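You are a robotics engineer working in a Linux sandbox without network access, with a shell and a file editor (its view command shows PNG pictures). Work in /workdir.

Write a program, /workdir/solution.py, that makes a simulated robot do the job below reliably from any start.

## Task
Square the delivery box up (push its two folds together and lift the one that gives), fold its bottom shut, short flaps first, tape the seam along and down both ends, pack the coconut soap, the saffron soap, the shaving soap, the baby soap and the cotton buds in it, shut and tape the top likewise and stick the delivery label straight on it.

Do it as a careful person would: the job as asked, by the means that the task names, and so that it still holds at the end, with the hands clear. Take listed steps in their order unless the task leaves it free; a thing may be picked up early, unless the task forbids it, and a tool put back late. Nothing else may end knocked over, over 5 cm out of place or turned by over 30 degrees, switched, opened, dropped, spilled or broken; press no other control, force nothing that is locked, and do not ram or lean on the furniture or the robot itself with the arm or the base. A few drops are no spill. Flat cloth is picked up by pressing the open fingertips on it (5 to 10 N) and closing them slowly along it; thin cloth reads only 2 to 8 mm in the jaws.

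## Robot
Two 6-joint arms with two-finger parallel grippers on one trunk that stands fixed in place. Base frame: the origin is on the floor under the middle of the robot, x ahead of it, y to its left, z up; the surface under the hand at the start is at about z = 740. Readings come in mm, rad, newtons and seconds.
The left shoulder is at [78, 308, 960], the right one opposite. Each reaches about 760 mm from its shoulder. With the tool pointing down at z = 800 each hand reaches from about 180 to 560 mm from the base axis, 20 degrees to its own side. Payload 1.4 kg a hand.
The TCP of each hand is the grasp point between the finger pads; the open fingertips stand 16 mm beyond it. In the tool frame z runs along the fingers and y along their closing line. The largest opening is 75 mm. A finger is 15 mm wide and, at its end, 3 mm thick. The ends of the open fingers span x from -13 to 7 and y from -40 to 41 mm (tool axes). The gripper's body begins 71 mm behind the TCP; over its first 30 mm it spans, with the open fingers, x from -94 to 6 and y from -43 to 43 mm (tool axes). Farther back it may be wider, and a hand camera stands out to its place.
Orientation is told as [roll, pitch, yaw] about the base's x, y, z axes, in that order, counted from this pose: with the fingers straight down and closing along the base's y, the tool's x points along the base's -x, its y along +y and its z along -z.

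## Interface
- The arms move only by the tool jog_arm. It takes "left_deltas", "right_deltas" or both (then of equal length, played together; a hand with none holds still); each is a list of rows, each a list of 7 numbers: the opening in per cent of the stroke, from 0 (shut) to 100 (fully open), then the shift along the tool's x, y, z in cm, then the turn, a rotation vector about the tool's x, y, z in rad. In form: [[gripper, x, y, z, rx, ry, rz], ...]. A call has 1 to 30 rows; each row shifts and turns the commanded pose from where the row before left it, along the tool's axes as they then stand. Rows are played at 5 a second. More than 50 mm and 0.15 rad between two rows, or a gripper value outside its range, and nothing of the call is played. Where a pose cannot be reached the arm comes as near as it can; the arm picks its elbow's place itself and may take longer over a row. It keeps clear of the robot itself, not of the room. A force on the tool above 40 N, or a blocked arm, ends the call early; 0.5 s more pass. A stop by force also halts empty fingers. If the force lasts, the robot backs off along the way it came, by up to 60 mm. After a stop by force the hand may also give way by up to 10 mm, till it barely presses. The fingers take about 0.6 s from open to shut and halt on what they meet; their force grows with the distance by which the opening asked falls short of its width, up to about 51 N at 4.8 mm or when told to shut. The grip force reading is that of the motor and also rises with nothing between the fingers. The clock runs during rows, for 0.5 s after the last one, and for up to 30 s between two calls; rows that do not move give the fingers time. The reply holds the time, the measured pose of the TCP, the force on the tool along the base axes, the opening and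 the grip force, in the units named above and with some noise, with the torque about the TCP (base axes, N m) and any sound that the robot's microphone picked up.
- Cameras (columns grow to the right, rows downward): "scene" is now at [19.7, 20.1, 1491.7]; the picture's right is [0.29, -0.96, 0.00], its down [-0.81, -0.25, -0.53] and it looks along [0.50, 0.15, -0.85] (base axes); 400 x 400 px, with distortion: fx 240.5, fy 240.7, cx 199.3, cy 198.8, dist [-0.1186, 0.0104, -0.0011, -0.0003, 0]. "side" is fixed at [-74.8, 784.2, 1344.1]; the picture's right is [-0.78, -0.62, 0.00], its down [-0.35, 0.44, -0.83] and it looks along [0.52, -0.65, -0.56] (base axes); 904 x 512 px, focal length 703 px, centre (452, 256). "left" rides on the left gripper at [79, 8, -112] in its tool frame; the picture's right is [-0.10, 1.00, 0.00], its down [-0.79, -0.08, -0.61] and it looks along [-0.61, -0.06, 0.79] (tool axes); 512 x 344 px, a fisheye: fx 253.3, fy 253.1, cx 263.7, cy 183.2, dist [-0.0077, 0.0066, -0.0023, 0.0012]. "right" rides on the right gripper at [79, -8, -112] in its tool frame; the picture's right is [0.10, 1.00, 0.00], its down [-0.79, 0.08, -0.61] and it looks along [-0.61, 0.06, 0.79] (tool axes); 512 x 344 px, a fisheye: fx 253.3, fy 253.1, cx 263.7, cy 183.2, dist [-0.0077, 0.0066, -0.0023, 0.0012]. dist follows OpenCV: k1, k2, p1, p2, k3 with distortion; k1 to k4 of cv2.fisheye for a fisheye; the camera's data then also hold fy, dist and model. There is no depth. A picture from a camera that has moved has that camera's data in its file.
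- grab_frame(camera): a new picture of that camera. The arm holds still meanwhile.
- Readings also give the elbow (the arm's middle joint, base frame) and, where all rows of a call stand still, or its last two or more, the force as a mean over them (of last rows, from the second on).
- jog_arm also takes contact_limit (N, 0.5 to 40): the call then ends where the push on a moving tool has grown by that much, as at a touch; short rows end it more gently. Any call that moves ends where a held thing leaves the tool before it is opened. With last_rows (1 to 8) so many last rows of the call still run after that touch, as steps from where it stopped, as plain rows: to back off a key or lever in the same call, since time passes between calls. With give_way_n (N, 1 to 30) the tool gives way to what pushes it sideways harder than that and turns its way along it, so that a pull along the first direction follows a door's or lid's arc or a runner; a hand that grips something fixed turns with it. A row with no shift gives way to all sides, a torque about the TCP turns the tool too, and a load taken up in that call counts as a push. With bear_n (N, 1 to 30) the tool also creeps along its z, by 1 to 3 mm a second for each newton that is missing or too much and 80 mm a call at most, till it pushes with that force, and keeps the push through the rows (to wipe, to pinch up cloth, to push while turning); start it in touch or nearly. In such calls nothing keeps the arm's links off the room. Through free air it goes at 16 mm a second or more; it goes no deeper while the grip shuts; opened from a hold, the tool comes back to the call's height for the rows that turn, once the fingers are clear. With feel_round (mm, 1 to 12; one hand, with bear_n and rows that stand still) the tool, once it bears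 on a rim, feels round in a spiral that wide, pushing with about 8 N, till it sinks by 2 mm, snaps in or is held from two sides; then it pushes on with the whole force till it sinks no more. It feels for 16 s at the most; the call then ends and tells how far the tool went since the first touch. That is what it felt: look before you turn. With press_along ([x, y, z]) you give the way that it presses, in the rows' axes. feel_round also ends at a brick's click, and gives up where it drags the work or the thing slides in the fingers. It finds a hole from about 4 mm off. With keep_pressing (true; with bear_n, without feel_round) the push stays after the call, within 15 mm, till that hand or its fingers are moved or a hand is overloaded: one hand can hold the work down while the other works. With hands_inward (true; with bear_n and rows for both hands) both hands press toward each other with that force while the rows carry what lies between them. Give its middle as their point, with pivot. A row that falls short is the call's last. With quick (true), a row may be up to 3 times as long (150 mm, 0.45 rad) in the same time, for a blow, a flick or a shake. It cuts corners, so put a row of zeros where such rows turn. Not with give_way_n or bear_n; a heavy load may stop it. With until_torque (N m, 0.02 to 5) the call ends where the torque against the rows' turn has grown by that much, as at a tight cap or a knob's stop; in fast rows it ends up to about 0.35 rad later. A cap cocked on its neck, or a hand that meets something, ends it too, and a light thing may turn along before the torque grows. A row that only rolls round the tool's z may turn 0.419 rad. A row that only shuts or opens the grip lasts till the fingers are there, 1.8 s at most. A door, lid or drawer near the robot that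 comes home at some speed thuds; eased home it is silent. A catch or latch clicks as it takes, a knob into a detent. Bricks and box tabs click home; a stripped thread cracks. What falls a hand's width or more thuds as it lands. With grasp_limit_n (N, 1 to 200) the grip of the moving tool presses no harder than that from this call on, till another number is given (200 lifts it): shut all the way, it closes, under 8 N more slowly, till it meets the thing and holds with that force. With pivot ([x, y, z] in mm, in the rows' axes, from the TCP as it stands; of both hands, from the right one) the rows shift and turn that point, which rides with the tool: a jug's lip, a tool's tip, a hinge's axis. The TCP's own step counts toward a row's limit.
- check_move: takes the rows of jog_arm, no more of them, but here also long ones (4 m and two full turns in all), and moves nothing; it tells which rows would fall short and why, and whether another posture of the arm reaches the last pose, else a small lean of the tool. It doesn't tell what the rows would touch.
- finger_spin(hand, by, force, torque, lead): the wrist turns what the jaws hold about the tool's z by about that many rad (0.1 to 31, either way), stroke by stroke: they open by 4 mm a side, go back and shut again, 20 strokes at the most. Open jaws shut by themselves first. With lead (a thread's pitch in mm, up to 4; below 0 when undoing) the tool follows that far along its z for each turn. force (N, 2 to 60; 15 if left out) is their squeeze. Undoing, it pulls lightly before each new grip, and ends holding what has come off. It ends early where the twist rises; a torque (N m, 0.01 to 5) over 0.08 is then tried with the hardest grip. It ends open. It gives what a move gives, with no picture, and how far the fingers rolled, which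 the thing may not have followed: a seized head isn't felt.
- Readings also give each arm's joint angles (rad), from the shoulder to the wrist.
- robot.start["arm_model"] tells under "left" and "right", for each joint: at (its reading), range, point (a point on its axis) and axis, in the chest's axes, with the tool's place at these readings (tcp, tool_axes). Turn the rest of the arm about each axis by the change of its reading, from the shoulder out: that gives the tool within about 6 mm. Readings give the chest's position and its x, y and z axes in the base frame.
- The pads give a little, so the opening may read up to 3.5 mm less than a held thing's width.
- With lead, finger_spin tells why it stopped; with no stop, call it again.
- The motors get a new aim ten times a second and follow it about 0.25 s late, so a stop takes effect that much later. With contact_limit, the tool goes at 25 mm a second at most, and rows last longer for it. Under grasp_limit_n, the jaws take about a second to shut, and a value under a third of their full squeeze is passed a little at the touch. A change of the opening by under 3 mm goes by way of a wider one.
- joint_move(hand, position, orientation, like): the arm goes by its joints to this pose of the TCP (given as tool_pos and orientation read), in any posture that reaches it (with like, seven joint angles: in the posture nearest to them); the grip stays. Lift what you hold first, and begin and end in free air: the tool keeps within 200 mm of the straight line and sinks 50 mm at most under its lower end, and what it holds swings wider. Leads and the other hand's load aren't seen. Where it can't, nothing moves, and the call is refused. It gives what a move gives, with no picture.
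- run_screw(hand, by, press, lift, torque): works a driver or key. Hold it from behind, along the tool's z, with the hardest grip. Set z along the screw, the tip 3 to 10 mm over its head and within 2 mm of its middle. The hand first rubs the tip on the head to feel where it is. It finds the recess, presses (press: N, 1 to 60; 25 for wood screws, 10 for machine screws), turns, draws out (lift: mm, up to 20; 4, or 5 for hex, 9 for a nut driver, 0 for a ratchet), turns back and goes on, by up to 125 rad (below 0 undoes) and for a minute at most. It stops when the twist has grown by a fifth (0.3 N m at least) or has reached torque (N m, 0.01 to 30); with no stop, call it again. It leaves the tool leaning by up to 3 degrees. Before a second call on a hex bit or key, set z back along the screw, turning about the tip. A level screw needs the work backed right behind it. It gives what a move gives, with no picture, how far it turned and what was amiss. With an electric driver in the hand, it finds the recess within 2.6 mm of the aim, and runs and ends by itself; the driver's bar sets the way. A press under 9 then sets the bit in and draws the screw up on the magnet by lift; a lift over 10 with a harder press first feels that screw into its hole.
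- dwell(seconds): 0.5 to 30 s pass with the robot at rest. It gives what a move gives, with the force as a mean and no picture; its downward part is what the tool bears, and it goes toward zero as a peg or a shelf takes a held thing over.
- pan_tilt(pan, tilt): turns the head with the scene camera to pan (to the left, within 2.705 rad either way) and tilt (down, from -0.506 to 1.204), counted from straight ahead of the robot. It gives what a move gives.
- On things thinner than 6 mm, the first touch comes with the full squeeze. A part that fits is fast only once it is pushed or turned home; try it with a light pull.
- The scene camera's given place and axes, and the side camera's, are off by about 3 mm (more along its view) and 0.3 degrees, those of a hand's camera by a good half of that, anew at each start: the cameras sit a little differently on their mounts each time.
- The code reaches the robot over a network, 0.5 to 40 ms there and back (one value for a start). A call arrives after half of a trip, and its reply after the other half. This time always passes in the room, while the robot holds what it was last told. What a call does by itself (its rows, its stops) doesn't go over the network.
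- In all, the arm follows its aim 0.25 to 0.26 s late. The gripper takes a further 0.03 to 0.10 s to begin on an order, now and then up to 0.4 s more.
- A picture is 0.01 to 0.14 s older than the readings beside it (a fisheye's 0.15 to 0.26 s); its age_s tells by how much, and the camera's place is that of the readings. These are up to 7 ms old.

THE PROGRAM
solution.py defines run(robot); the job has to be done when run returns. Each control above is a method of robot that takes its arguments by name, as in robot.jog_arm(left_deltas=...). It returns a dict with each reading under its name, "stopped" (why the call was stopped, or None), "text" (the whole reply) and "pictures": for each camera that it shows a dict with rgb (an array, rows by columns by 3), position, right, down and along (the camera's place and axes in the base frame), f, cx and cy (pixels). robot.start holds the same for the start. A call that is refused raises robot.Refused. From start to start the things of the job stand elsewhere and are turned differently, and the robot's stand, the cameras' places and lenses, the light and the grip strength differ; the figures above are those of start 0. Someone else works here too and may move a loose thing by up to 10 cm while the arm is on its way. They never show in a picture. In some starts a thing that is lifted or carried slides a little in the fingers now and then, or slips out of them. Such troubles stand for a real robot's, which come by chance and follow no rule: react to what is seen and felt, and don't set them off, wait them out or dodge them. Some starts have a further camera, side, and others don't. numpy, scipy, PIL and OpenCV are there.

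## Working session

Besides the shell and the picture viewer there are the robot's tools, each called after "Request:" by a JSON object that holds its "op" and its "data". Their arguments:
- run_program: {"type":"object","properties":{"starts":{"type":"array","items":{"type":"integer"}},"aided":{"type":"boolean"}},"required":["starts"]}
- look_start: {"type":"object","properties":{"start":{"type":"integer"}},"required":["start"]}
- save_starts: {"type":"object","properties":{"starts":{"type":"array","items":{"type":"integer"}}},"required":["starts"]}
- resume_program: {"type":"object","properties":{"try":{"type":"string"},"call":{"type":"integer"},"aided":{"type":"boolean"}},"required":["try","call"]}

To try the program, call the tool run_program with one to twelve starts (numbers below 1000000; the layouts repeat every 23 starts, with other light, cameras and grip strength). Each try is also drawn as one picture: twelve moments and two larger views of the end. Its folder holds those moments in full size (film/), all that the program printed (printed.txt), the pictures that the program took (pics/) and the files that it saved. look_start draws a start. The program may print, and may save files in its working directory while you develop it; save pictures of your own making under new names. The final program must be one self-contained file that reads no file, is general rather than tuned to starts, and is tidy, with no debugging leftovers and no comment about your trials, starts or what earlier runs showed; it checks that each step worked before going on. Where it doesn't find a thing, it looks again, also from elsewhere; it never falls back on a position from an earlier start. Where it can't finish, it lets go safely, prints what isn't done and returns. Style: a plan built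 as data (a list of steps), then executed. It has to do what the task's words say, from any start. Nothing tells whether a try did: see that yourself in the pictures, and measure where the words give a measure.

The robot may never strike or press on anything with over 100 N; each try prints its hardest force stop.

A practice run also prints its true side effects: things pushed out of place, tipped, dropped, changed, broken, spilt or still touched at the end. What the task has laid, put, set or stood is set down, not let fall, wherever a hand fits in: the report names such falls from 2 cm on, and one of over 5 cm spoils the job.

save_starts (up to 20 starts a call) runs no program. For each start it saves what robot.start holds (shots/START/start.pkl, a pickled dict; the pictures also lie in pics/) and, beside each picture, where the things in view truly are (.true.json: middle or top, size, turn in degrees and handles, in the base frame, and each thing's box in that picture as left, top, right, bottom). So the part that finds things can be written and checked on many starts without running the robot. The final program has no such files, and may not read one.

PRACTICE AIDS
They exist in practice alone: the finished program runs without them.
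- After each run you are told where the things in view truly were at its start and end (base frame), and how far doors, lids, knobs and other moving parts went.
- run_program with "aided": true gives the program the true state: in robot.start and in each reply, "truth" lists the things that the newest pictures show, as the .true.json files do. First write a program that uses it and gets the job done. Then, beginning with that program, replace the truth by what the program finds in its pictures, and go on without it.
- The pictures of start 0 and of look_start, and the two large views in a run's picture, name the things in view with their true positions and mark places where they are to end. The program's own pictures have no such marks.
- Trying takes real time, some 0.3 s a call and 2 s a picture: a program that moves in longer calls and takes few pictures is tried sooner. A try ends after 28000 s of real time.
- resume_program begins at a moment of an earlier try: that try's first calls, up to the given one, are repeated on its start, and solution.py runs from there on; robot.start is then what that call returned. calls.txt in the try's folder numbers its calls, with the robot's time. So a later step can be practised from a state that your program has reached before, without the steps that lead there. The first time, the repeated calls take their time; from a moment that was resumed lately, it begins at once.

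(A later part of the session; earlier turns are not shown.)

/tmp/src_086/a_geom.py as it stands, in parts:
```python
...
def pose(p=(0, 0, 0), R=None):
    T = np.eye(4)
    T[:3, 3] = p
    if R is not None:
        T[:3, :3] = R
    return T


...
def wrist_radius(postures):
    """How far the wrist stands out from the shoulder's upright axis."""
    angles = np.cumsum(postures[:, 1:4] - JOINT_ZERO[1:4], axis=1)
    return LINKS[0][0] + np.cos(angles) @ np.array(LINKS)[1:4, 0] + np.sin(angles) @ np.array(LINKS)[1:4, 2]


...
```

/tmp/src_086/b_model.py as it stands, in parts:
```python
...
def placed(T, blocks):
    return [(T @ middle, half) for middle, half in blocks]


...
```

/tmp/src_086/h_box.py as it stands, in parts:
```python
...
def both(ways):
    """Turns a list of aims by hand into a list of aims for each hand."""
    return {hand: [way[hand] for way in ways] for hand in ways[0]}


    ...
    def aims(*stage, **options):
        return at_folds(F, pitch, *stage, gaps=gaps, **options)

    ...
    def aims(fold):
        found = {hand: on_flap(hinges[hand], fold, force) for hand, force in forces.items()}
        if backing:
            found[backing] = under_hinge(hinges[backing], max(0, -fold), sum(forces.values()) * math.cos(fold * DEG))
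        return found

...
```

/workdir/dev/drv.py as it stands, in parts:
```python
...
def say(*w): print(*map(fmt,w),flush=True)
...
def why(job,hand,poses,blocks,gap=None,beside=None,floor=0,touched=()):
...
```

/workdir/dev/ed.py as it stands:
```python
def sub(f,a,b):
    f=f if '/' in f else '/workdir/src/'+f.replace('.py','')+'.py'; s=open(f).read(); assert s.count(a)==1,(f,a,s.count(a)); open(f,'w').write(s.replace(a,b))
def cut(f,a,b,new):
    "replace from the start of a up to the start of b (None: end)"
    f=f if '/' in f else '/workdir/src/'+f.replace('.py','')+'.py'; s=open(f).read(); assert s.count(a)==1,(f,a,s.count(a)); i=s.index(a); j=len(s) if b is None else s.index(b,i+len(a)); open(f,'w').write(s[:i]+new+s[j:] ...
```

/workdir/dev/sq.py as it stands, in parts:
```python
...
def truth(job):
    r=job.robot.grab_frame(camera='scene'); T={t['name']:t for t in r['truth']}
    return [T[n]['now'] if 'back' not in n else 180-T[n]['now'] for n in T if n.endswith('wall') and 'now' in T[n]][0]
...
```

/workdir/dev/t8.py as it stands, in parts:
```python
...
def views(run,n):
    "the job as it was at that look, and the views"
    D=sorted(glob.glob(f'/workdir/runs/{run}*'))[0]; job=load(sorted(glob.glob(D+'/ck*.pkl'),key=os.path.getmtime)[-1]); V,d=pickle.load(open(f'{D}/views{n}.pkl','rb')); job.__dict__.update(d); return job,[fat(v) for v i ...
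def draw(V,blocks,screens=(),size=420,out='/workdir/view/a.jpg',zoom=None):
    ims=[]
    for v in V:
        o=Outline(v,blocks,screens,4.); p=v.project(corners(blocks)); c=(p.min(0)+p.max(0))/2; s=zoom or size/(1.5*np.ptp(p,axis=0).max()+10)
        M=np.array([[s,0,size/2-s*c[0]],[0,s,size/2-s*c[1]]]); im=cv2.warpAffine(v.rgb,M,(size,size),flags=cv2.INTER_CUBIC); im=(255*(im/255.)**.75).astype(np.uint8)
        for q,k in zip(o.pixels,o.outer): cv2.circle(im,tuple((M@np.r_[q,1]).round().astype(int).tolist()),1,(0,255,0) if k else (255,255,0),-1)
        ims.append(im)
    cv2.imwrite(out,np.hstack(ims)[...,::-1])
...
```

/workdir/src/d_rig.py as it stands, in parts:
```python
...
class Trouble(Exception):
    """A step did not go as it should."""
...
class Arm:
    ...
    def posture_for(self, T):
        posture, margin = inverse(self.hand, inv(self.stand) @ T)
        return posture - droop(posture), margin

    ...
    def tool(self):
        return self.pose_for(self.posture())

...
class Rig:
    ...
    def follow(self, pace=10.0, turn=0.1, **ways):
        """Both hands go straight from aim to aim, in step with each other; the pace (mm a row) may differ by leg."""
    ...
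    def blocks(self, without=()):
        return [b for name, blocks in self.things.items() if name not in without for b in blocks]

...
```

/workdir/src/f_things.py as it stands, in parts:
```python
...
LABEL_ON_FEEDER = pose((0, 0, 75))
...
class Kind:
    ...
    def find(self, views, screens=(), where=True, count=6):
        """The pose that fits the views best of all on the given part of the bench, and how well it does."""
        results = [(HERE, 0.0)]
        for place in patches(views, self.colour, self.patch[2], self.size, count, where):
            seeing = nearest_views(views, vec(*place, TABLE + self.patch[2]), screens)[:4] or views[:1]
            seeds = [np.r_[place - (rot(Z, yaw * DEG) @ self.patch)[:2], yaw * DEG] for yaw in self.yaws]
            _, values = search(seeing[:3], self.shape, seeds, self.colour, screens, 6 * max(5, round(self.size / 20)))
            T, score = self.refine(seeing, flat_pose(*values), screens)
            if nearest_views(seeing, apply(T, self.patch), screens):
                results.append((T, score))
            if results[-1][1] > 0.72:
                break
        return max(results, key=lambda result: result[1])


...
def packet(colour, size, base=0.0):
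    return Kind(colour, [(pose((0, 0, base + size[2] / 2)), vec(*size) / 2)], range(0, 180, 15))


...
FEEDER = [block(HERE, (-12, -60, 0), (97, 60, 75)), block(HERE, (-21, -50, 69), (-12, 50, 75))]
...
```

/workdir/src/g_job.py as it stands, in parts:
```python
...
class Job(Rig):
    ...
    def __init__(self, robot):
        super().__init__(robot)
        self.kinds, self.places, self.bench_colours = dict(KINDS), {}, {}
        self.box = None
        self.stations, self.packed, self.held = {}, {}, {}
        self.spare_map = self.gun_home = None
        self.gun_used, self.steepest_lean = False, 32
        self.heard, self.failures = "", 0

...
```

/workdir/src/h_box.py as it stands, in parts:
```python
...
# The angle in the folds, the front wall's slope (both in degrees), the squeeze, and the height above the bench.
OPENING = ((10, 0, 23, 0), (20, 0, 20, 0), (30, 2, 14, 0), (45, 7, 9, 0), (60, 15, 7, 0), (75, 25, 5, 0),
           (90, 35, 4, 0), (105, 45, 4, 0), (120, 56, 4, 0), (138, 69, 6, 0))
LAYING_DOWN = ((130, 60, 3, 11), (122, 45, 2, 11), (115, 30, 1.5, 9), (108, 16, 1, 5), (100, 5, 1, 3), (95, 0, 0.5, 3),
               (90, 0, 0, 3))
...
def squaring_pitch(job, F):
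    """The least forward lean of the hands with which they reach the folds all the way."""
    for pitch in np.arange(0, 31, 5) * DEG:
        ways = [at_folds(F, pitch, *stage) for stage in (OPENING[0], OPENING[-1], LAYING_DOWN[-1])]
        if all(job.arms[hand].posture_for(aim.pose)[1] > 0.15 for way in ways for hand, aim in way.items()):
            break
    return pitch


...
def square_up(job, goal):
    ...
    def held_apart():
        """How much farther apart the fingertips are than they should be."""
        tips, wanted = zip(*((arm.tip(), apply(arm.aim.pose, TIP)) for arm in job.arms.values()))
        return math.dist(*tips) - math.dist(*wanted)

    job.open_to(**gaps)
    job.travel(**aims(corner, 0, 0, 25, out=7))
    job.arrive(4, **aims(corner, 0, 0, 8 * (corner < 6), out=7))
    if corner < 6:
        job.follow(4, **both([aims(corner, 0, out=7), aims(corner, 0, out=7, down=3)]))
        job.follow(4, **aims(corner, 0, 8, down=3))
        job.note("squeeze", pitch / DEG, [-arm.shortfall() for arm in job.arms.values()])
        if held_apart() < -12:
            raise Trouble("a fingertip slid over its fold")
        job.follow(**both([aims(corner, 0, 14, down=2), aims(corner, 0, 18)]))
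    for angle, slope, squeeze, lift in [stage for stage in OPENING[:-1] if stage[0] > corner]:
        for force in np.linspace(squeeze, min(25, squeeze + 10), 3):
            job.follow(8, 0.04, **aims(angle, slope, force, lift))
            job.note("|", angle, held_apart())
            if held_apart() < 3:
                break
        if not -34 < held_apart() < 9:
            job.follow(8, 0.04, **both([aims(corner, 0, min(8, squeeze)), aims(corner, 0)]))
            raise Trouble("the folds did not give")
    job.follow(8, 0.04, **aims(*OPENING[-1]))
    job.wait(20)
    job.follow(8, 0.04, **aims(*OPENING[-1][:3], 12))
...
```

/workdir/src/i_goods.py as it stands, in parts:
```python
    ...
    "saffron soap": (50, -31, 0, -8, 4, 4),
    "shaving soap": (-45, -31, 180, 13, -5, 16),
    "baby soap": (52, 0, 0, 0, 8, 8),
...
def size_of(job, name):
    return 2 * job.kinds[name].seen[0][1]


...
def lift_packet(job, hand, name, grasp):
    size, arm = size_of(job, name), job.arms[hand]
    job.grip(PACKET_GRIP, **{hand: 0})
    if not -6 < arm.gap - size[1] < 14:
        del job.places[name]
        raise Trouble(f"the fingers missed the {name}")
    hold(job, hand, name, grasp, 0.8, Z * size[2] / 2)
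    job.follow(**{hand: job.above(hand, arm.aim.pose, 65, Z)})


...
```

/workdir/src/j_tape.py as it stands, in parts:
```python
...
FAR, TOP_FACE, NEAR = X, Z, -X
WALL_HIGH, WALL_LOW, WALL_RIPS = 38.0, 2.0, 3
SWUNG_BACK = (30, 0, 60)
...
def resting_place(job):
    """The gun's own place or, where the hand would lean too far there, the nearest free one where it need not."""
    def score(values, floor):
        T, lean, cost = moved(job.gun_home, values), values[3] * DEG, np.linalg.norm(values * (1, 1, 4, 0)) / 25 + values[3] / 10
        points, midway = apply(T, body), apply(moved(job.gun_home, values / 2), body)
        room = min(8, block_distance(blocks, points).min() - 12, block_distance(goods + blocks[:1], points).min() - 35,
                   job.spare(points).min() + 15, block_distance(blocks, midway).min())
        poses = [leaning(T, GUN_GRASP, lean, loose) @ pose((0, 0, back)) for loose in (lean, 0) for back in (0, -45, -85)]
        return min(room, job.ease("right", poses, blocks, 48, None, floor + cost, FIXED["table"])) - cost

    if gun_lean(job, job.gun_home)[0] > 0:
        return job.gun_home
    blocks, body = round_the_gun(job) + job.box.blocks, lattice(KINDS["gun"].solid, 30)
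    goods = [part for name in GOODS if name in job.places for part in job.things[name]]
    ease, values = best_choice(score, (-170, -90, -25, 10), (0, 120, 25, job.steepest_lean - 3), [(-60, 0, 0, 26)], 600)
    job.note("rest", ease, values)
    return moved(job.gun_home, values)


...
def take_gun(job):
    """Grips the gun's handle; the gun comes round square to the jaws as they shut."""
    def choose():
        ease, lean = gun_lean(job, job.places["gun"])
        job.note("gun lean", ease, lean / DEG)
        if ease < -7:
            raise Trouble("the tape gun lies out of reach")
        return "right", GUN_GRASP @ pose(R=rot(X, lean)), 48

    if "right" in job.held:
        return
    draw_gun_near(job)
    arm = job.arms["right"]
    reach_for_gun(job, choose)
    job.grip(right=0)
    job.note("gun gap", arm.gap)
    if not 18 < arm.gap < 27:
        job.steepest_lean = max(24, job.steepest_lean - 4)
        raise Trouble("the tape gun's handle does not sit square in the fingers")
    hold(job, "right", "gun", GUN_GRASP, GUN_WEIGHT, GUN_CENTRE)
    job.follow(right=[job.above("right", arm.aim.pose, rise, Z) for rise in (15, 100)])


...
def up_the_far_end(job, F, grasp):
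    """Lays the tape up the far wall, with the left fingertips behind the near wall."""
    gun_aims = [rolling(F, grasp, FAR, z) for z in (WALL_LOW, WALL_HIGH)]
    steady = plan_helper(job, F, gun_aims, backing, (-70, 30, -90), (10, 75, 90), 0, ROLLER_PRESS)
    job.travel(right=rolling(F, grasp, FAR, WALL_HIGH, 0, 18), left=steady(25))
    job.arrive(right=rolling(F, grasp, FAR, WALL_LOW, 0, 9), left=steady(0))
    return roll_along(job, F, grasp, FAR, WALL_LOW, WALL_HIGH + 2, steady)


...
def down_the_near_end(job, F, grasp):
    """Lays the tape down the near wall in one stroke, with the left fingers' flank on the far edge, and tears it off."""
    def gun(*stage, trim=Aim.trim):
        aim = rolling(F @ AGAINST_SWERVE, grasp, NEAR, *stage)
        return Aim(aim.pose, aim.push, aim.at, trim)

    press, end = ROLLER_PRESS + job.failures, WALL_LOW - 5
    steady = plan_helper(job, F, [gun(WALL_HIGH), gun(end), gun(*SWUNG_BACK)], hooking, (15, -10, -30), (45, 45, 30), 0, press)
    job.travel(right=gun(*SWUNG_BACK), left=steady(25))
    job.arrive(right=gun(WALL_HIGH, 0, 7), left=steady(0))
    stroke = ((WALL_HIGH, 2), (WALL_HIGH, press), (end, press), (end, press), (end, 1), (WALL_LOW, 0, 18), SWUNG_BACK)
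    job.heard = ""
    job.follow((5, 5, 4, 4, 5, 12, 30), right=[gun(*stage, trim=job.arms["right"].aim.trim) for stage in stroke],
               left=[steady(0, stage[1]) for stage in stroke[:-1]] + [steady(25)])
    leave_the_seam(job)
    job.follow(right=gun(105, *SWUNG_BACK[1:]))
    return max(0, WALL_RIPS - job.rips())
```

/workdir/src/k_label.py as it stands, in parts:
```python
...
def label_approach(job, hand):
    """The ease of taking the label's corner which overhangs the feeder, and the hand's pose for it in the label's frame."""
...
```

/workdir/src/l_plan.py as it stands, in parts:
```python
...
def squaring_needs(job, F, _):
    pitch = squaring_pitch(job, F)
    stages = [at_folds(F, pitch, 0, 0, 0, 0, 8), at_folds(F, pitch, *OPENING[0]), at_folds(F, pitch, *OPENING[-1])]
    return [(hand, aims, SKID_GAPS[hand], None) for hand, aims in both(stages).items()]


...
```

```bash
cd /workdir && cat > /tmp/e.py <<'EOF'
from ed import *
sub('j_tape','38.0, 2.0, 3','45.0, 5.0, 3'); sub('j_tape','WALL_LOW - 5\n','WALL_LOW - 4\n'); sub('j_tape','WALL_LOW, WALL_HIGH + 2, steady','WALL_LOW, WALL_HIGH, steady')
sub('j_tape','(5, 5, 4, 4, 5, 12, 30)','(5, 5, 5, 5, 5, 12, 30)')
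sub('g_job','False, 32','False, 26'); sub('j_tape','max(24, job.steepest_lean - 4)','max(22, job.steepest_lean - 2)'); sub('j_tape','[(-60, 0, 0, 26)]','[(-60, 0, 0, 22)]')
from t8 import *
job,V=views('092_start4',455); A=job.arms['left']; say(size_of(job,'shaving soap'),A.gap,job.truth['shaving soap']); t=job.truth['shaving soap']
P=pose(t['centre'],rot(Z,t['yaw']*DEG)); print((inv(P)@A.tool()).round(2))
j2,V2=views('092_start4',527); t=j2.truth['shaving soap']; P=pose(t['centre'],rot(Z,t['yaw']*DEG)); print((inv(P)@j2.arms['left'].tool()).round(2))
j3,V3=views('092_start5',902)
cv2.imwrite('view/a.jpg',np.hstack([V[0].rgb,V3[0].rgb])[...,::-1])
EOF
dev/py /tmp/e.py; grep -E "^ *(456|905|904|903)\b" runs/092_start{4,5}/calls.txt | cut -c1-260; sed -n 140,175p src/i_goods.py; cat src/k_label.py
```

```text
[56 40 34] 60 (shaving soap (507 369 760) (56 34 40) 66 0 (740 780))
[[ 0.97  0.02  0.24 -5.7 ]
 [ 0.02 -1.    0.    0.64]
 [ 0.24  0.   -0.97 16.09]
 [ 0.    0.    0.    1.  ]]
[[  0.97   0.     0.25 -15.22]
 [  0.    -1.    -0.     8.58]
 [  0.25   0.    -0.97  49.78]
 [  0.     0.     0.     1.  ]]
runs/092_start4/calls.txt:456 837.7 s jog_arm
runs/092_start4/calls.txt:903 1565.4 s jog_arm
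runs/092_start4/calls.txt:904 1567.0 s jog_arm
runs/092_start4/calls.txt:905 1567.7 s jog_arm
runs/092_start5/calls.txt:456 850.5 s jog_arm
runs/092_start5/calls.txt:903 1612.3 s jog_arm
runs/092_start5/calls.txt:904 1613.9 s jog_arm
runs/092_start5/calls.txt:905 1614.8 s jog_arm
        del job.places[name]
        raise Trouble(f"the fingers missed the {name}")
    hold(job, hand, name, grasp, 0.8, Z * size[2] / 2)
    job.follow(**{hand: job.above(hand, arm.aim.pose, 65, Z)})


def move_packet(job, name):
    """Sets a packet down out of the way, where it is easy to take for packing."""
    def choose():
        size, options = size_of(job, name), []

        def grasps(values):
            grasp = packet_grasp(size, values[3], values[2], min(size[2] - 14, 20 + 0.25 * abs(values[1])))
            return packet_approach(size, grasp, *values[:2]), grasp

        def score(values, floor):
            ease = ease_of_picking(job, hand, name, job.places[name] @ grasps(values)[0], floor)
            return min(10, 3 * ease) - np.abs(values[1:]) @ (0.1, 0.04, 0.1)

        for hand in SIDE:
            ease, values = best_choice(score, (-1, -42, -50, -12), (1, 42, 20, 12), [(-1, 0, 0, 0), (1, 0, 0, 0)], 300, 9.5)
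            if ease > -4:
                worth, spot = parking_spot(job, hand, name, grasps(values)[1])
                options.append((ease + worth, hand, grasps(values)[0], min(STROKE, size[1] + 18 + abs(values[1]) / 2),
                                grasps(values)[1], spot))
                job.note("move", name, hand, ease, values, worth, spot)
        options = [option for option in options if option[-1] is not None]
        if not options:
            raise Trouble(f"the {name} cannot be moved to a free place")
        return max(options, key=merit)[1:]

    hand, grasp, spot = reach_for(job, name, choose)
    lift_packet(job, hand, name, grasp)
    put_aside(job, hand, spot)


from j_tape import *

# ----------------------------------------------------------------------------------------------
# The label
# ----------------------------------------------------------------------------------------------


def label_approach(job, hand):
    """The ease of taking the label's corner which overhangs the feeder, and the hand's pose for it in the label's frame."""
    def approach(values):
        R = aimed(-s * values[0] * DEG, values[1] * DEG, -s * math.copysign(SQUARE, values[2]))
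        return pose((-39, 28 * s, 0), R) @ pose((0, 0, -4))

    def score(values, floor):
        T = job.places["feeder"] @ LABEL_ON_FEEDER @ approach(values)
        ease = job.ease(hand, [T, T @ pose((0, 0, -40)), shifted(T, 100 * Z)], blocks, 20)
        return min(8, ease, 2 * job.ease(hand, [T], feeder, 0)) - abs(values[0] - 70) / 15 - abs(values[1] - 45) / 10

    s, feeder = SIDE[hand], placed(job.places["feeder"], FEEDER)
    blocks = job.blocks(["feeder", "box", *GOODS]) + Box(job.stations["taping"], SQUARE, dict.fromkeys(FLAPS, SQUARE)).blocks
    ease, values = best_choice(score, (40, 28, -1), (110, 65, 1), [(70, 45, 1), (70, 38, 1)], 200, 7.5)
    job.note("label", hand, ease, values)
    return ease + s * job.places["feeder"][1, 3] / 200, approach(values)


def take_label(job):
    if job.held:
        return
    job.travel(**PARKED)
    kind, screens = job.kinds["feeder"], job.blocks(["feeder"])
    views = job.look("scene")
    seen, score = kind.refine(views, job.places["feeder"], screens)
    if score < SURE:
        job.locate("feeder", views)
    hand = max(SIDE, key=lambda hand: SIDE[hand] * (label_place(job) - job.box.pose)[1, 3])
    approach = label_approach(job, hand)[1]
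    arm, upper = job.arms[hand], np.sign(approach[2, 1])

    def jaws(gap):
        return job.places["feeder"] @ LABEL_ON_FEEDER @ approach @ pose((0, upper * gap / 2, 0))

    aside = -25 * unit(jaws(0)[:3, 2] * (1, 1, 0))
    job.open_to(**{hand: STROKE})
    job.travel(**{hand: job.above(hand, jaws(0), 80)})
    seen, score = kind.refine(job.look(hand), job.places["feeder"], screens, (12, 6, 3))
    job.note("label seen", score, apart(seen, job.places["feeder"]))
    if score < SURE:
        raise Trouble("the label does not show on the feeder")
    job.put("feeder", seen)
    job.open_to(**{hand: 36})
    job.follow(**{hand: [shifted(jaws(36), aside + 25 * Z), shifted(jaws(36), aside)]})
    job.arrive(6, **{hand: jaws(36)})
    for gap in (20, 10, 0):
        job.open_to(**{hand: gap})
        job.follow(4, **{hand: jaws(gap)})
    job.follow(4, **{hand: shifted(jaws(0), 30 * Z)})
    job.follow(7, **{hand: shifted(jaws(0), 100 * Z)})
    job.note("label gap", arm.gap)
    normal = upper * approach[:3, 1]
    into_jaws = turn_about(approach[:3, 3] + 4 * approach[:3, 2], unit(np.cross(normal, Z)), math.acos(normal[2]))
    hold(job, hand, "label", into_jaws @ approach, 0, np.zeros(3))
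    job.things["feeder"] = placed(seen, FEEDER)


def label_place(job):
    """The middle of the front top flap, with the label's length along the seam."""
    F = job.box.frame()
    return F @ pose((0, -36 * np.sign(job.box.pose[:3, 1] @ F[:3, 1]), LID))


def stick_label(job):
    """Lays the label's free edge on the box, presses it on with the other hand and lets go of the rest."""
    take_label(job)
    hand = next(iter(job.held))
    helper, s = job.other(hand).hand, SIDE[hand]

    def laid(tilt, height=0.0):
        return shifted(label_place(job) @ turn_about(-29 * s * Y, X, s * tilt * DEG) @ job.held[hand][1], height * Z)

    def pressing(values, x, y, height=0.0, force=0.0):
        D = label_place(job)
        spot = apply(D, (x, s * y, height + 7 * math.sin(values[1] * DEG)))
        return tip_at(spot, D[:3, :3] @ aimed(s * values[0] * DEG, values[1] * DEG), -force * Z)

    job.make_way(hand, [laid(20, 35)])
    job.travel(**{hand: laid(20, 35)})
    target = label_place(job)[:3, 3] + 40 * Z
    job.travel(**{helper: job.view_of(helper, target, sorted(-s * vec(70, 150)), (40, 70), (220, 290))})
    views = job.look("scene", helper)
    job.see_box(views, rigid=True)
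    grasp = see_hold(job, hand, views)
    if contrast(views, placed(job.arms[hand].tool() @ inv(grasp), LABEL), "white")[0] < 0.4:
        del job.held[hand]
        raise Trouble("the label is not between the fingers")
    job.arms[hand].carry()
    blocks = job.blocks(["box"])
    away = -unit(laid(0)[:3, 2] * (1, 1, 0))
    tilt = max(range(10, 31, 2),
               key=lambda tilt: min(6, job.ease(hand, [laid(tilt), shifted(laid(tilt), 40 * away)], blocks, 12)) - tilt / 10)
    beside = job.arms[hand].body(job.arms[hand].posture_for(laid(tilt))[0], 12)
    ease, values = best_choice(lambda values, floor: job.ease(helper, [pressing(values, 8, -18), pressing(values, 8, -18, 30)],
                                                              blocks, 45, beside, floor), (75, 10), (105, 50), tries=60, enough=25)
    job.note("label tilt", tilt, ease, values)
    job.open_to(**{helper: 45})
    job.arrive(**{hand: laid(tilt, 8)})
    job.travel(**{helper: pressing(values, 8, -18, 35)})
    job.arrive(3, 0.8, **{hand: laid(tilt, 3)})
    job.feel(3, **{hand: laid(tilt, -1)})
    job.follow(5, **{helper: [pressing(values, 8, -18), pressing(values, 8, -18, 0, 12)]})
    job.wait(1)
    free = shifted(laid(tilt), 5 * Z)
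    job.open_to(**{hand: 12})
    job.follow(**{hand: free})
    del job.held[hand]
    job.follow(4, **{hand: shifted(free, 40 * away)})
    job.travel(**{hand: PARKED[hand]})
    for x, y, last in ((-16, 18, (8, -18)), (16, 18, (-16, 18)), (-16, -10, (16, 18))):
        job.follow(6, **{helper: [pressing(values, *last), pressing(values, *last, 18), pressing(values, x, y, 18),
                                  pressing(values, x, y), pressing(values, x, y, 0, 10)]})
    job.follow(**{helper: [pressing(values, x, y), pressing(values, x, y, 40)]})


def check_label(job):
    views = job.watch_box()
    job.see_box(views, rigid=True)
    D = label_place(job)
    kind = Kind("white", placed(pose((0, 0, D[2, 3] - TABLE)), LABEL), range(0, 180, 10))
    T, score = kind.find(views, where=block_distance(job.box.blocks, FLOOR + 5 * Z) < 10)
    skew = wrap(heading(T[:3, 0]) - heading(D[:3, 0]), math.pi) / DEG
    job.note("label", score, skew, (T - D)[:2, 3])
    if score < SURE or abs(skew) > 8:
        raise Trouble("the label does not show straight on the box")
```

View /workdir/view/a.jpg

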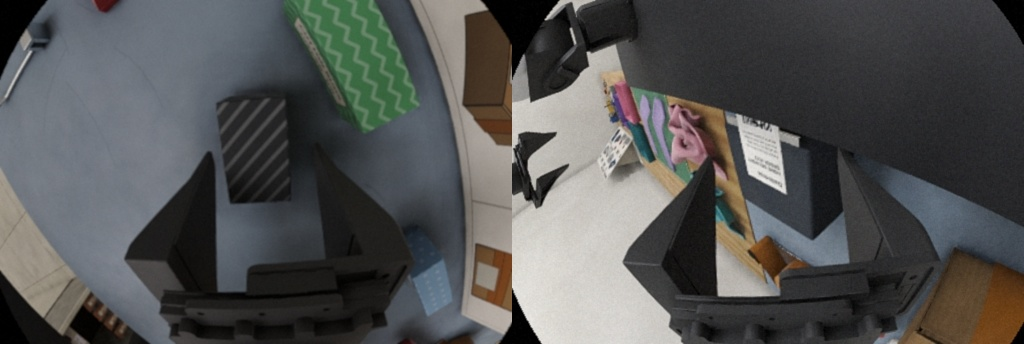

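```bash
cd /workdir && grep -h "! 905" runs/092_start5/log.txt | cut -c170-; cat > /tmp/e.py <<'EOF'
from ed import *
sub('i_goods','''    if not -6 < arm.gap - size[1] < 14:
        del job.places[name]
        raise Trouble(f"the fingers missed the {name}")
''','''    if not min(size) - 6 < arm.gap < size[1] + 14:
        del job.places[name]
        raise Trouble(f"the fingers missed the {name}")
    if arm.gap < size[1] - 4.5 and abs(arm.gap - size[2]) < 4:
        job.kinds[name] = packet(job.kinds[name].colour, size[[0, 2, 1]])
''')
sub('g_job','key=lambda result: result[1])\n            self.note','key=lambda result: result[1] + 0.06 * (result is results[0]))\n            self.note')
from t8 import *
job,V=views('092_start5',902); A=job.arms['left']; ap=label_approach(job,'left')[1]; say(job.places['feeder'])
for gap in (36,0):
    T=job.places['feeder']@LABEL_ON_FEEDER@ap@pose((0,np.sign(ap[2,1])*gap/2,0)); q=A.posture_for(T)[0]
    say(q,wrist_radius(q[None]),why(job,'left',[T],job.blocks(['feeder']),gap),why(job,'left',[T],placed(job.places['feeder'],FEEDER),gap),why(job,'left',[T],FIXED['trunk'],gap))
EOF
dev/py /tmp/e.py; grep -n -A4 "^def packet(" src/f_things.py; grep -n "^FEEDER\|^LABEL" src/f_things.py
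```

```text
ed one [-0.02 0.02 -0.00 -0.04 0.04 -0.01] 
   902 label left 2.5 [92 45 1.0]
<224 -145 1>
[-1.1 0.49 2.2 -0.25 -0.36 -1.2] [357] l 4:trunk/20 l 3:?/5 l 4:?/20
[-1.1 0.50 2.2 -0.32 -0.38 -1.2] [346] l 4:trunk/1 l 3:?/5 l 4:?/1
67:def packet(colour, size, base=0.0):
68-    return Kind(colour, [(pose((0, 0, base + size[2] / 2)), vec(*size) / 2)], range(0, 180, 15))
69-
70-
71-BOARD_FACE = block(pose(R=rot(Y, 31 * DEG)), (0, -210, 0), (3, 210, 300))
16:LABEL = [block(HERE, (-45, -29, -0.1), (45, 29, 0.1))]
17:LABEL_ON_FEEDER = pose((0, 0, 75))
73:FEEDER = [block(HERE, (-12, -60, 0), (97, 60, 75)), block(HERE, (-21, -50, 69), (-12, 50, 75))]
```

```bash
cd /workdir && grep -h squeeze runs/0{86,92}_start*/log.txt | sed 's/.*\]) //; s/| 60.*//' | cut -c1-90 | paste - - | column -t -s$'\t'
```

```text
bash: column: command not found
```

```bash
cd /workdir && grep -h squeeze runs/0{86,92}_start*/log.txt | sed 's/.*\]) //; s/| 60.*//; s/ *| */|/g' | cut -c1-90 | paste - - - 
```

```text
|10 -3.9|20 -1.7|30 2.0|45 1.5 	|10 -2.2|20 -1.2|30 1.2|45 1.5 	|10 -3.9|20 -4.1|30 -0.62|45 -4.7 
|10 -3.9|20 -5.1|30 -2.5|45 -2.0 	|10 -3.3|20 -2.2|30 -0.96|45 1.2 	|10 -3.1|20 -4.2|30 -0.87|45 -0.32 
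|10 -2.6|20 0.61|30 3.4|30 -17|45 -13 	|10 -1.9|20 -0.81|30 1.7|45 1.6 	|10 -3.4|20 -2.3|30 0.38|45 1.2 
|10 -1.2|20 2.8|30 4.6|30 -5.4|45 5.6|45 -13 	|10 -2.5|20 -0.29|30 0.11|45 -0.08 	|10 -3.6|20 -2.0|30 1.7|45 0.59 
		
	|10 -2.4|20 -3.1|30 0.55|45 0.69 	|10 -4.6|20 -2.5|30 -0.07|45 -0.04 
|10 -3.6|20 -2.1|30 1.2|45 1.4 	|10 -2.2|20 -1.2|30 2.2|45 1.6 	|10 0.45|20 2.4|30 3.7|30 -8.0|45 2.1 
|10 -2.6|20 -1.4|30 0.06|45 -0.82 	|10 -2.5|20 -2.3|30 -2.1|45 0.13 	|10 -6.8|20 -6.3|30 -2.6|45 -1.9 
```

```bash
cd /workdir && cat > /tmp/e.py <<'EOF'
from ed import *
sub('h_box','''OPENING = ((10, 0, 23, 0), (20, 0, 20, 0), (30, 2, 14, 0), (45, 7, 9, 0), (60, 15, 7, 0), (75, 25, 5, 0),
           (90, 35, 4, 0), (105, 45, 4, 0), (120, 56, 4, 0), (138, 69, 6, 0))
''','''GIVING = ((10, 0, 23, 0), (20, 0, 20, 0), (30, 2, 15, 0))
OPENING = ((45, 7, 9, 0), (60, 15, 7, 0), (75, 25, 5, 0), (90, 35, 4, 0), (105, 45, 4, 0), (120, 56, 4, 0), (138, 69, 6, 0))
''')
sub('h_box','''        job.follow(**both([aims(corner, 0, 14, down=2), aims(corner, 0, 18)]))
    for angle''','''        way = [aims(corner, 0, 14, down=2), aims(corner, 0, 18)] + way
    for angle''')
sub('h_box','''    if corner < 6:
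        job.follow(4, **both([aims(corner, 0, out=7)''','''    way = [aims(*stage) for stage in GIVING if stage[0] > corner]
    if corner < 6:
        job.follow(4, **both([aims(corner, 0, out=7)''')
sub('h_box','''            job.follow(8, 0.04, **aims(angle, slope, force, lift))
''','''            job.follow(8, 0.04, **both(way + [aims(angle, slope, force, lift)]))
            way = []
''')
sub('h_box','for stage in (OPENING[0], OPENING[-1], LAYING','for stage in (GIVING[0], OPENING[-1], LAYING')
sub('l_plan','*OPENING[0])','*GIVING[0])')
EOF
dev/py /tmp/e.py; cat dev/dry.py | head -50; (timeout 200 dev/py dev/dry.py "[9]" "helper,TROUBLE,station" > /tmp/d1 2>&1 &  timeout 200 dev/py dev/dry.py "[16]" "helper,TROUBLE,station,rest" > /tmp/d2 2>&1; wait); tail -25 /tmp/d1 /tmp/d2 2>/dev/null || cat /tmp/d1 /tmp/d2 | cut -c1-900
```

```text
"""offline dry run of the plan with perfect physics and no vision: dry.py [layouts] [verbose]"""
import sys,inspect; sys.path.insert(0,'/workdir/dev')
from t8 import *
import i_goods,j_tape,k_label,f_things
class Dry(XJob):
    def call(s,control,**kw):
        s.n+=1; fs=[]; f=sys._getframe()
        while f: fs.append(f.f_code.co_name); f=f.f_back
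        s.t+=kw.get('seconds',0)+(0.5+0.2*max([len(v) for k,v in kw.items() if 'deltas' in k]) if control=='jog_arm' else 0)
        for h,a in s.arms.items():
            if h+'_deltas' in kw:
                r=np.array(kw[h+'_deltas']); assert np.linalg.norm(r[:,1:4],axis=1).max()<=5 and np.linalg.norm(r[:,4:],axis=1).max()<=.15 and 0<=r[0,0]<=100
                a.reading=forward(h,(a.posture_for(a.aim.pose)[0]-a.zeros+UNREAD_FLEX*inverse(h,a.command)[0])/(1+UNREAD_FLEX))
                g={'pinch':2.4,'lift_packet':31,'take_gun':21.8,'slide_gun':38}
                if a.opening>0: a.gap=a.opening; a.stop=0
                else:
                    if 'grip' in fs: a.stop=max(g.get(n,0) for n in fs)
                    a.gap=getattr(a,'stop',0)
        if control=='jog_arm':
            (p,ra),(q,rb)=(a.body(inverse(h,a.command)[0],a.gap,True) for h,a in s.arms.items()); d=(cdist(p[0],q[0])-ra[:,None]-rb).min()
            if d<14: s.warn[('arms',fs[[i for i,n in enumerate(fs) if n not in('call','play','follow','feel','arrive','grip','travel','step')][0]])]=round(d)
        s.rips+=0.5*('roll_along' in fs)+2*('tape_wall' in fs)
        return dict(text='',stopped=None)
    def look(s,*c): s.pics+=len(c); return [None]*len(c)
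    def see_box(s,views=None,loose=(),rigid=False): views or s.watch_box(); return 0
Kind.refine=lambda s,v,T,*a:(T,1.0)
for m in (i_goods,j_tape,k_label): m.see_hold=lambda job,h,v:job.held[h][1]
j_tape.tape_votes=lambda job,v:1.0*(SEAM_SPOTS>15) if job.__dict__.__setitem__('odd',not getattr(job,'odd',0)) or job.odd else np.ones(12)
k_label.contrast=lambda *a:[1]
for k in eval(sys.argv[1]):
    job=load(f'/workdir/runs/086_start{k}/ck1.pkl') if os.path.exists(f'/workdir/runs/086_start{k}') else fake(k); job.__class__=Dry; job.keep=0; job.pics=0; job.warn={}; job.gun_home=job.places["gun"]; t=time.time(); out=[]
    Kind.find=lambda s,*a,**k:(job.gun_home if s.colour=='red' else label_place(job),1.0)
    def note(*w):
        if len(sys.argv)>2 and w[0] in sys.argv[2].split(','): say('   ',*w)
    if len(sys.argv)>3: explain(job,sys.modules[sys.argv[3]])
    job.note=note; job.travel(**PARKED)
    for i,(name,step,*args) in list(enumerate(PLAN))[1:]:
        pickle.dump({k:v for k,v in job.__dict__.items() if k not in('robot','note')},open(f'/tmp/pre{k}.pkl','wb'))
        try: step(job,*args)
        except Exception as e:
            tb=traceback.extract_tb(e.__traceback__); print(k,f'FAILED step {i}: {e!r} '+' '.join(f'{f.name}:{f.lineno}' for f in tb[1:])); del job.note; pickle.dump({k:v for k,v in job.__dict__.items() if k!='robot'},open(f'/tmp/fail{k}.pkl','wb')); break
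    else: print(k,'ok calls',job.n,'pics',job.pics,'t',round(job.t),'cpu',round(time.time()-t),job.warn)
    station taping -2.3 [406 60 -9.2]
    station folding 12 [353 -50 88]
    station packing 9.8 [374 -25 63]
    station laying 7.6 [354 72 0.86]
    station squaring 6.2 [343 15 0.16]
    helper 33 [-19 42 -83]
9 FAILED step 7: TypeError("'float' object is not callable") tape_end:302 up_the_far_end:314 roll_along:245
    station taping 3.6 [468 74 -3.0]
    station folding 0.80 [450 22 84]
    station packing 12 [474 98 72]
    station laying 15 [462 88 0.08]
    station squaring 6.0 [474 94 2.4]
    rest -16 [-63 -19 5.6 23]
    helper 33 [-19 42 -83]
16 FAILED step 7: TypeError("'float' object is not callable") tape_end:302 up_the_far_end:314 roll_along:245
```

```bash
cd /workdir && cat dev/dry.py && cat dev/go.sh && wc -l src/*.py
```

```text
"""offline dry run of the plan with perfect physics and no vision: dry.py [layouts] [verbose]"""
import sys,inspect; sys.path.insert(0,'/workdir/dev')
from t8 import *
import i_goods,j_tape,k_label,f_things
class Dry(XJob):
    def call(s,control,**kw):
        s.n+=1; fs=[]; f=sys._getframe()
        while f: fs.append(f.f_code.co_name); f=f.f_back
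        s.t+=kw.get('seconds',0)+(0.5+0.2*max([len(v) for k,v in kw.items() if 'deltas' in k]) if control=='jog_arm' else 0)
        for h,a in s.arms.items():
            if h+'_deltas' in kw:
                r=np.array(kw[h+'_deltas']); assert np.linalg.norm(r[:,1:4],axis=1).max()<=5 and np.linalg.norm(r[:,4:],axis=1).max()<=.15 and 0<=r[0,0]<=100
                a.reading=forward(h,(a.posture_for(a.aim.pose)[0]-a.zeros+UNREAD_FLEX*inverse(h,a.command)[0])/(1+UNREAD_FLEX))
                g={'pinch':2.4,'lift_packet':31,'take_gun':21.8,'slide_gun':38}
                if a.opening>0: a.gap=a.opening; a.stop=0
                else:
                    if 'grip' in fs: a.stop=max(g.get(n,0) for n in fs)
                    a.gap=getattr(a,'stop',0)
        if control=='jog_arm':
            (p,ra),(q,rb)=(a.body(inverse(h,a.command)[0],a.gap,True) for h,a in s.arms.items()); d=(cdist(p[0],q[0])-ra[:,None]-rb).min()
            if d<14: s.warn[('arms',fs[[i for i,n in enumerate(fs) if n not in('call','play','follow','feel','arrive','grip','travel','step')][0]])]=round(d)
        s.rips+=0.5*('roll_along' in fs)+2*('tape_wall' in fs)
        return dict(text='',stopped=None)
    def look(s,*c): s.pics+=len(c); return [None]*len(c)
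    def see_box(s,views=None,loose=(),rigid=False): views or s.watch_box(); return 0
Kind.refine=lambda s,v,T,*a:(T,1.0)
for m in (i_goods,j_tape,k_label): m.see_hold=lambda job,h,v:job.held[h][1]
j_tape.tape_votes=lambda job,v:1.0*(SEAM_SPOTS>15) if job.__dict__.__setitem__('odd',not getattr(job,'odd',0)) or job.odd else np.ones(12)
k_label.contrast=lambda *a:[1]
for k in eval(sys.argv[1]):
    job=load(f'/workdir/runs/086_start{k}/ck1.pkl') if os.path.exists(f'/workdir/runs/086_start{k}') else fake(k); job.__class__=Dry; job.keep=0; job.pics=0; job.warn={}; job.gun_home=job.places["gun"]; t=time.time(); out=[]
    Kind.find=lambda s,*a,**k:(job.gun_home if s.colour=='red' else label_place(job),1.0)
    def note(*w):
        if len(sys.argv)>2 and w[0] in sys.argv[2].split(','): say('   ',*w)
    if len(sys.argv)>3: explain(job,sys.modules[sys.argv[3]])
    job.note=note; job.travel(**PARKED)
    for i,(name,step,*args) in list(enumerate(PLAN))[1:]:
        pickle.dump({k:v for k,v in job.__dict__.items() if k not in('robot','note')},open(f'/tmp/pre{k}.pkl','wb'))
        try: step(job,*args)
        except Exception as e:
            tb=traceback.extract_tb(e.__traceback__); print(k,f'FAILED step {i}: {e!r} '+' '.join(f'{f.name}:{f.lineno}' for f in tb[1:])); del job.note; pickle.dump({k:v for k,v in job.__dict__.items() if k!='robot'},open(f'/tmp/fail{k}.pkl','wb')); break
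    else: print(k,'ok calls',job.n,'pics',job.pics,'t',round(job.t),'cpu',round(time.time()-t),job.warn)
#!/bin/bash
# usage: go.sh 'drive args'
cat > /workdir/solution.py <<EOF
import sys; sys.path.insert(0,'/workdir/dev')
sys.modules.pop('drv',None)
from drv import *
def run(robot): drive(robot,$1)
EOF
   240 src/a_geom.py
   118 src/b_model.py
    72 src/c_body.py
   405 src/d_rig.py
   215 src/e_sight.py
   144 src/f_things.py
   277 src/g_job.py
   371 src/h_box.py
   380 src/i_goods.py
   367 src/j_tape.py
   132 src/k_label.py
   252 src/l_plan.py
  2973 total
```

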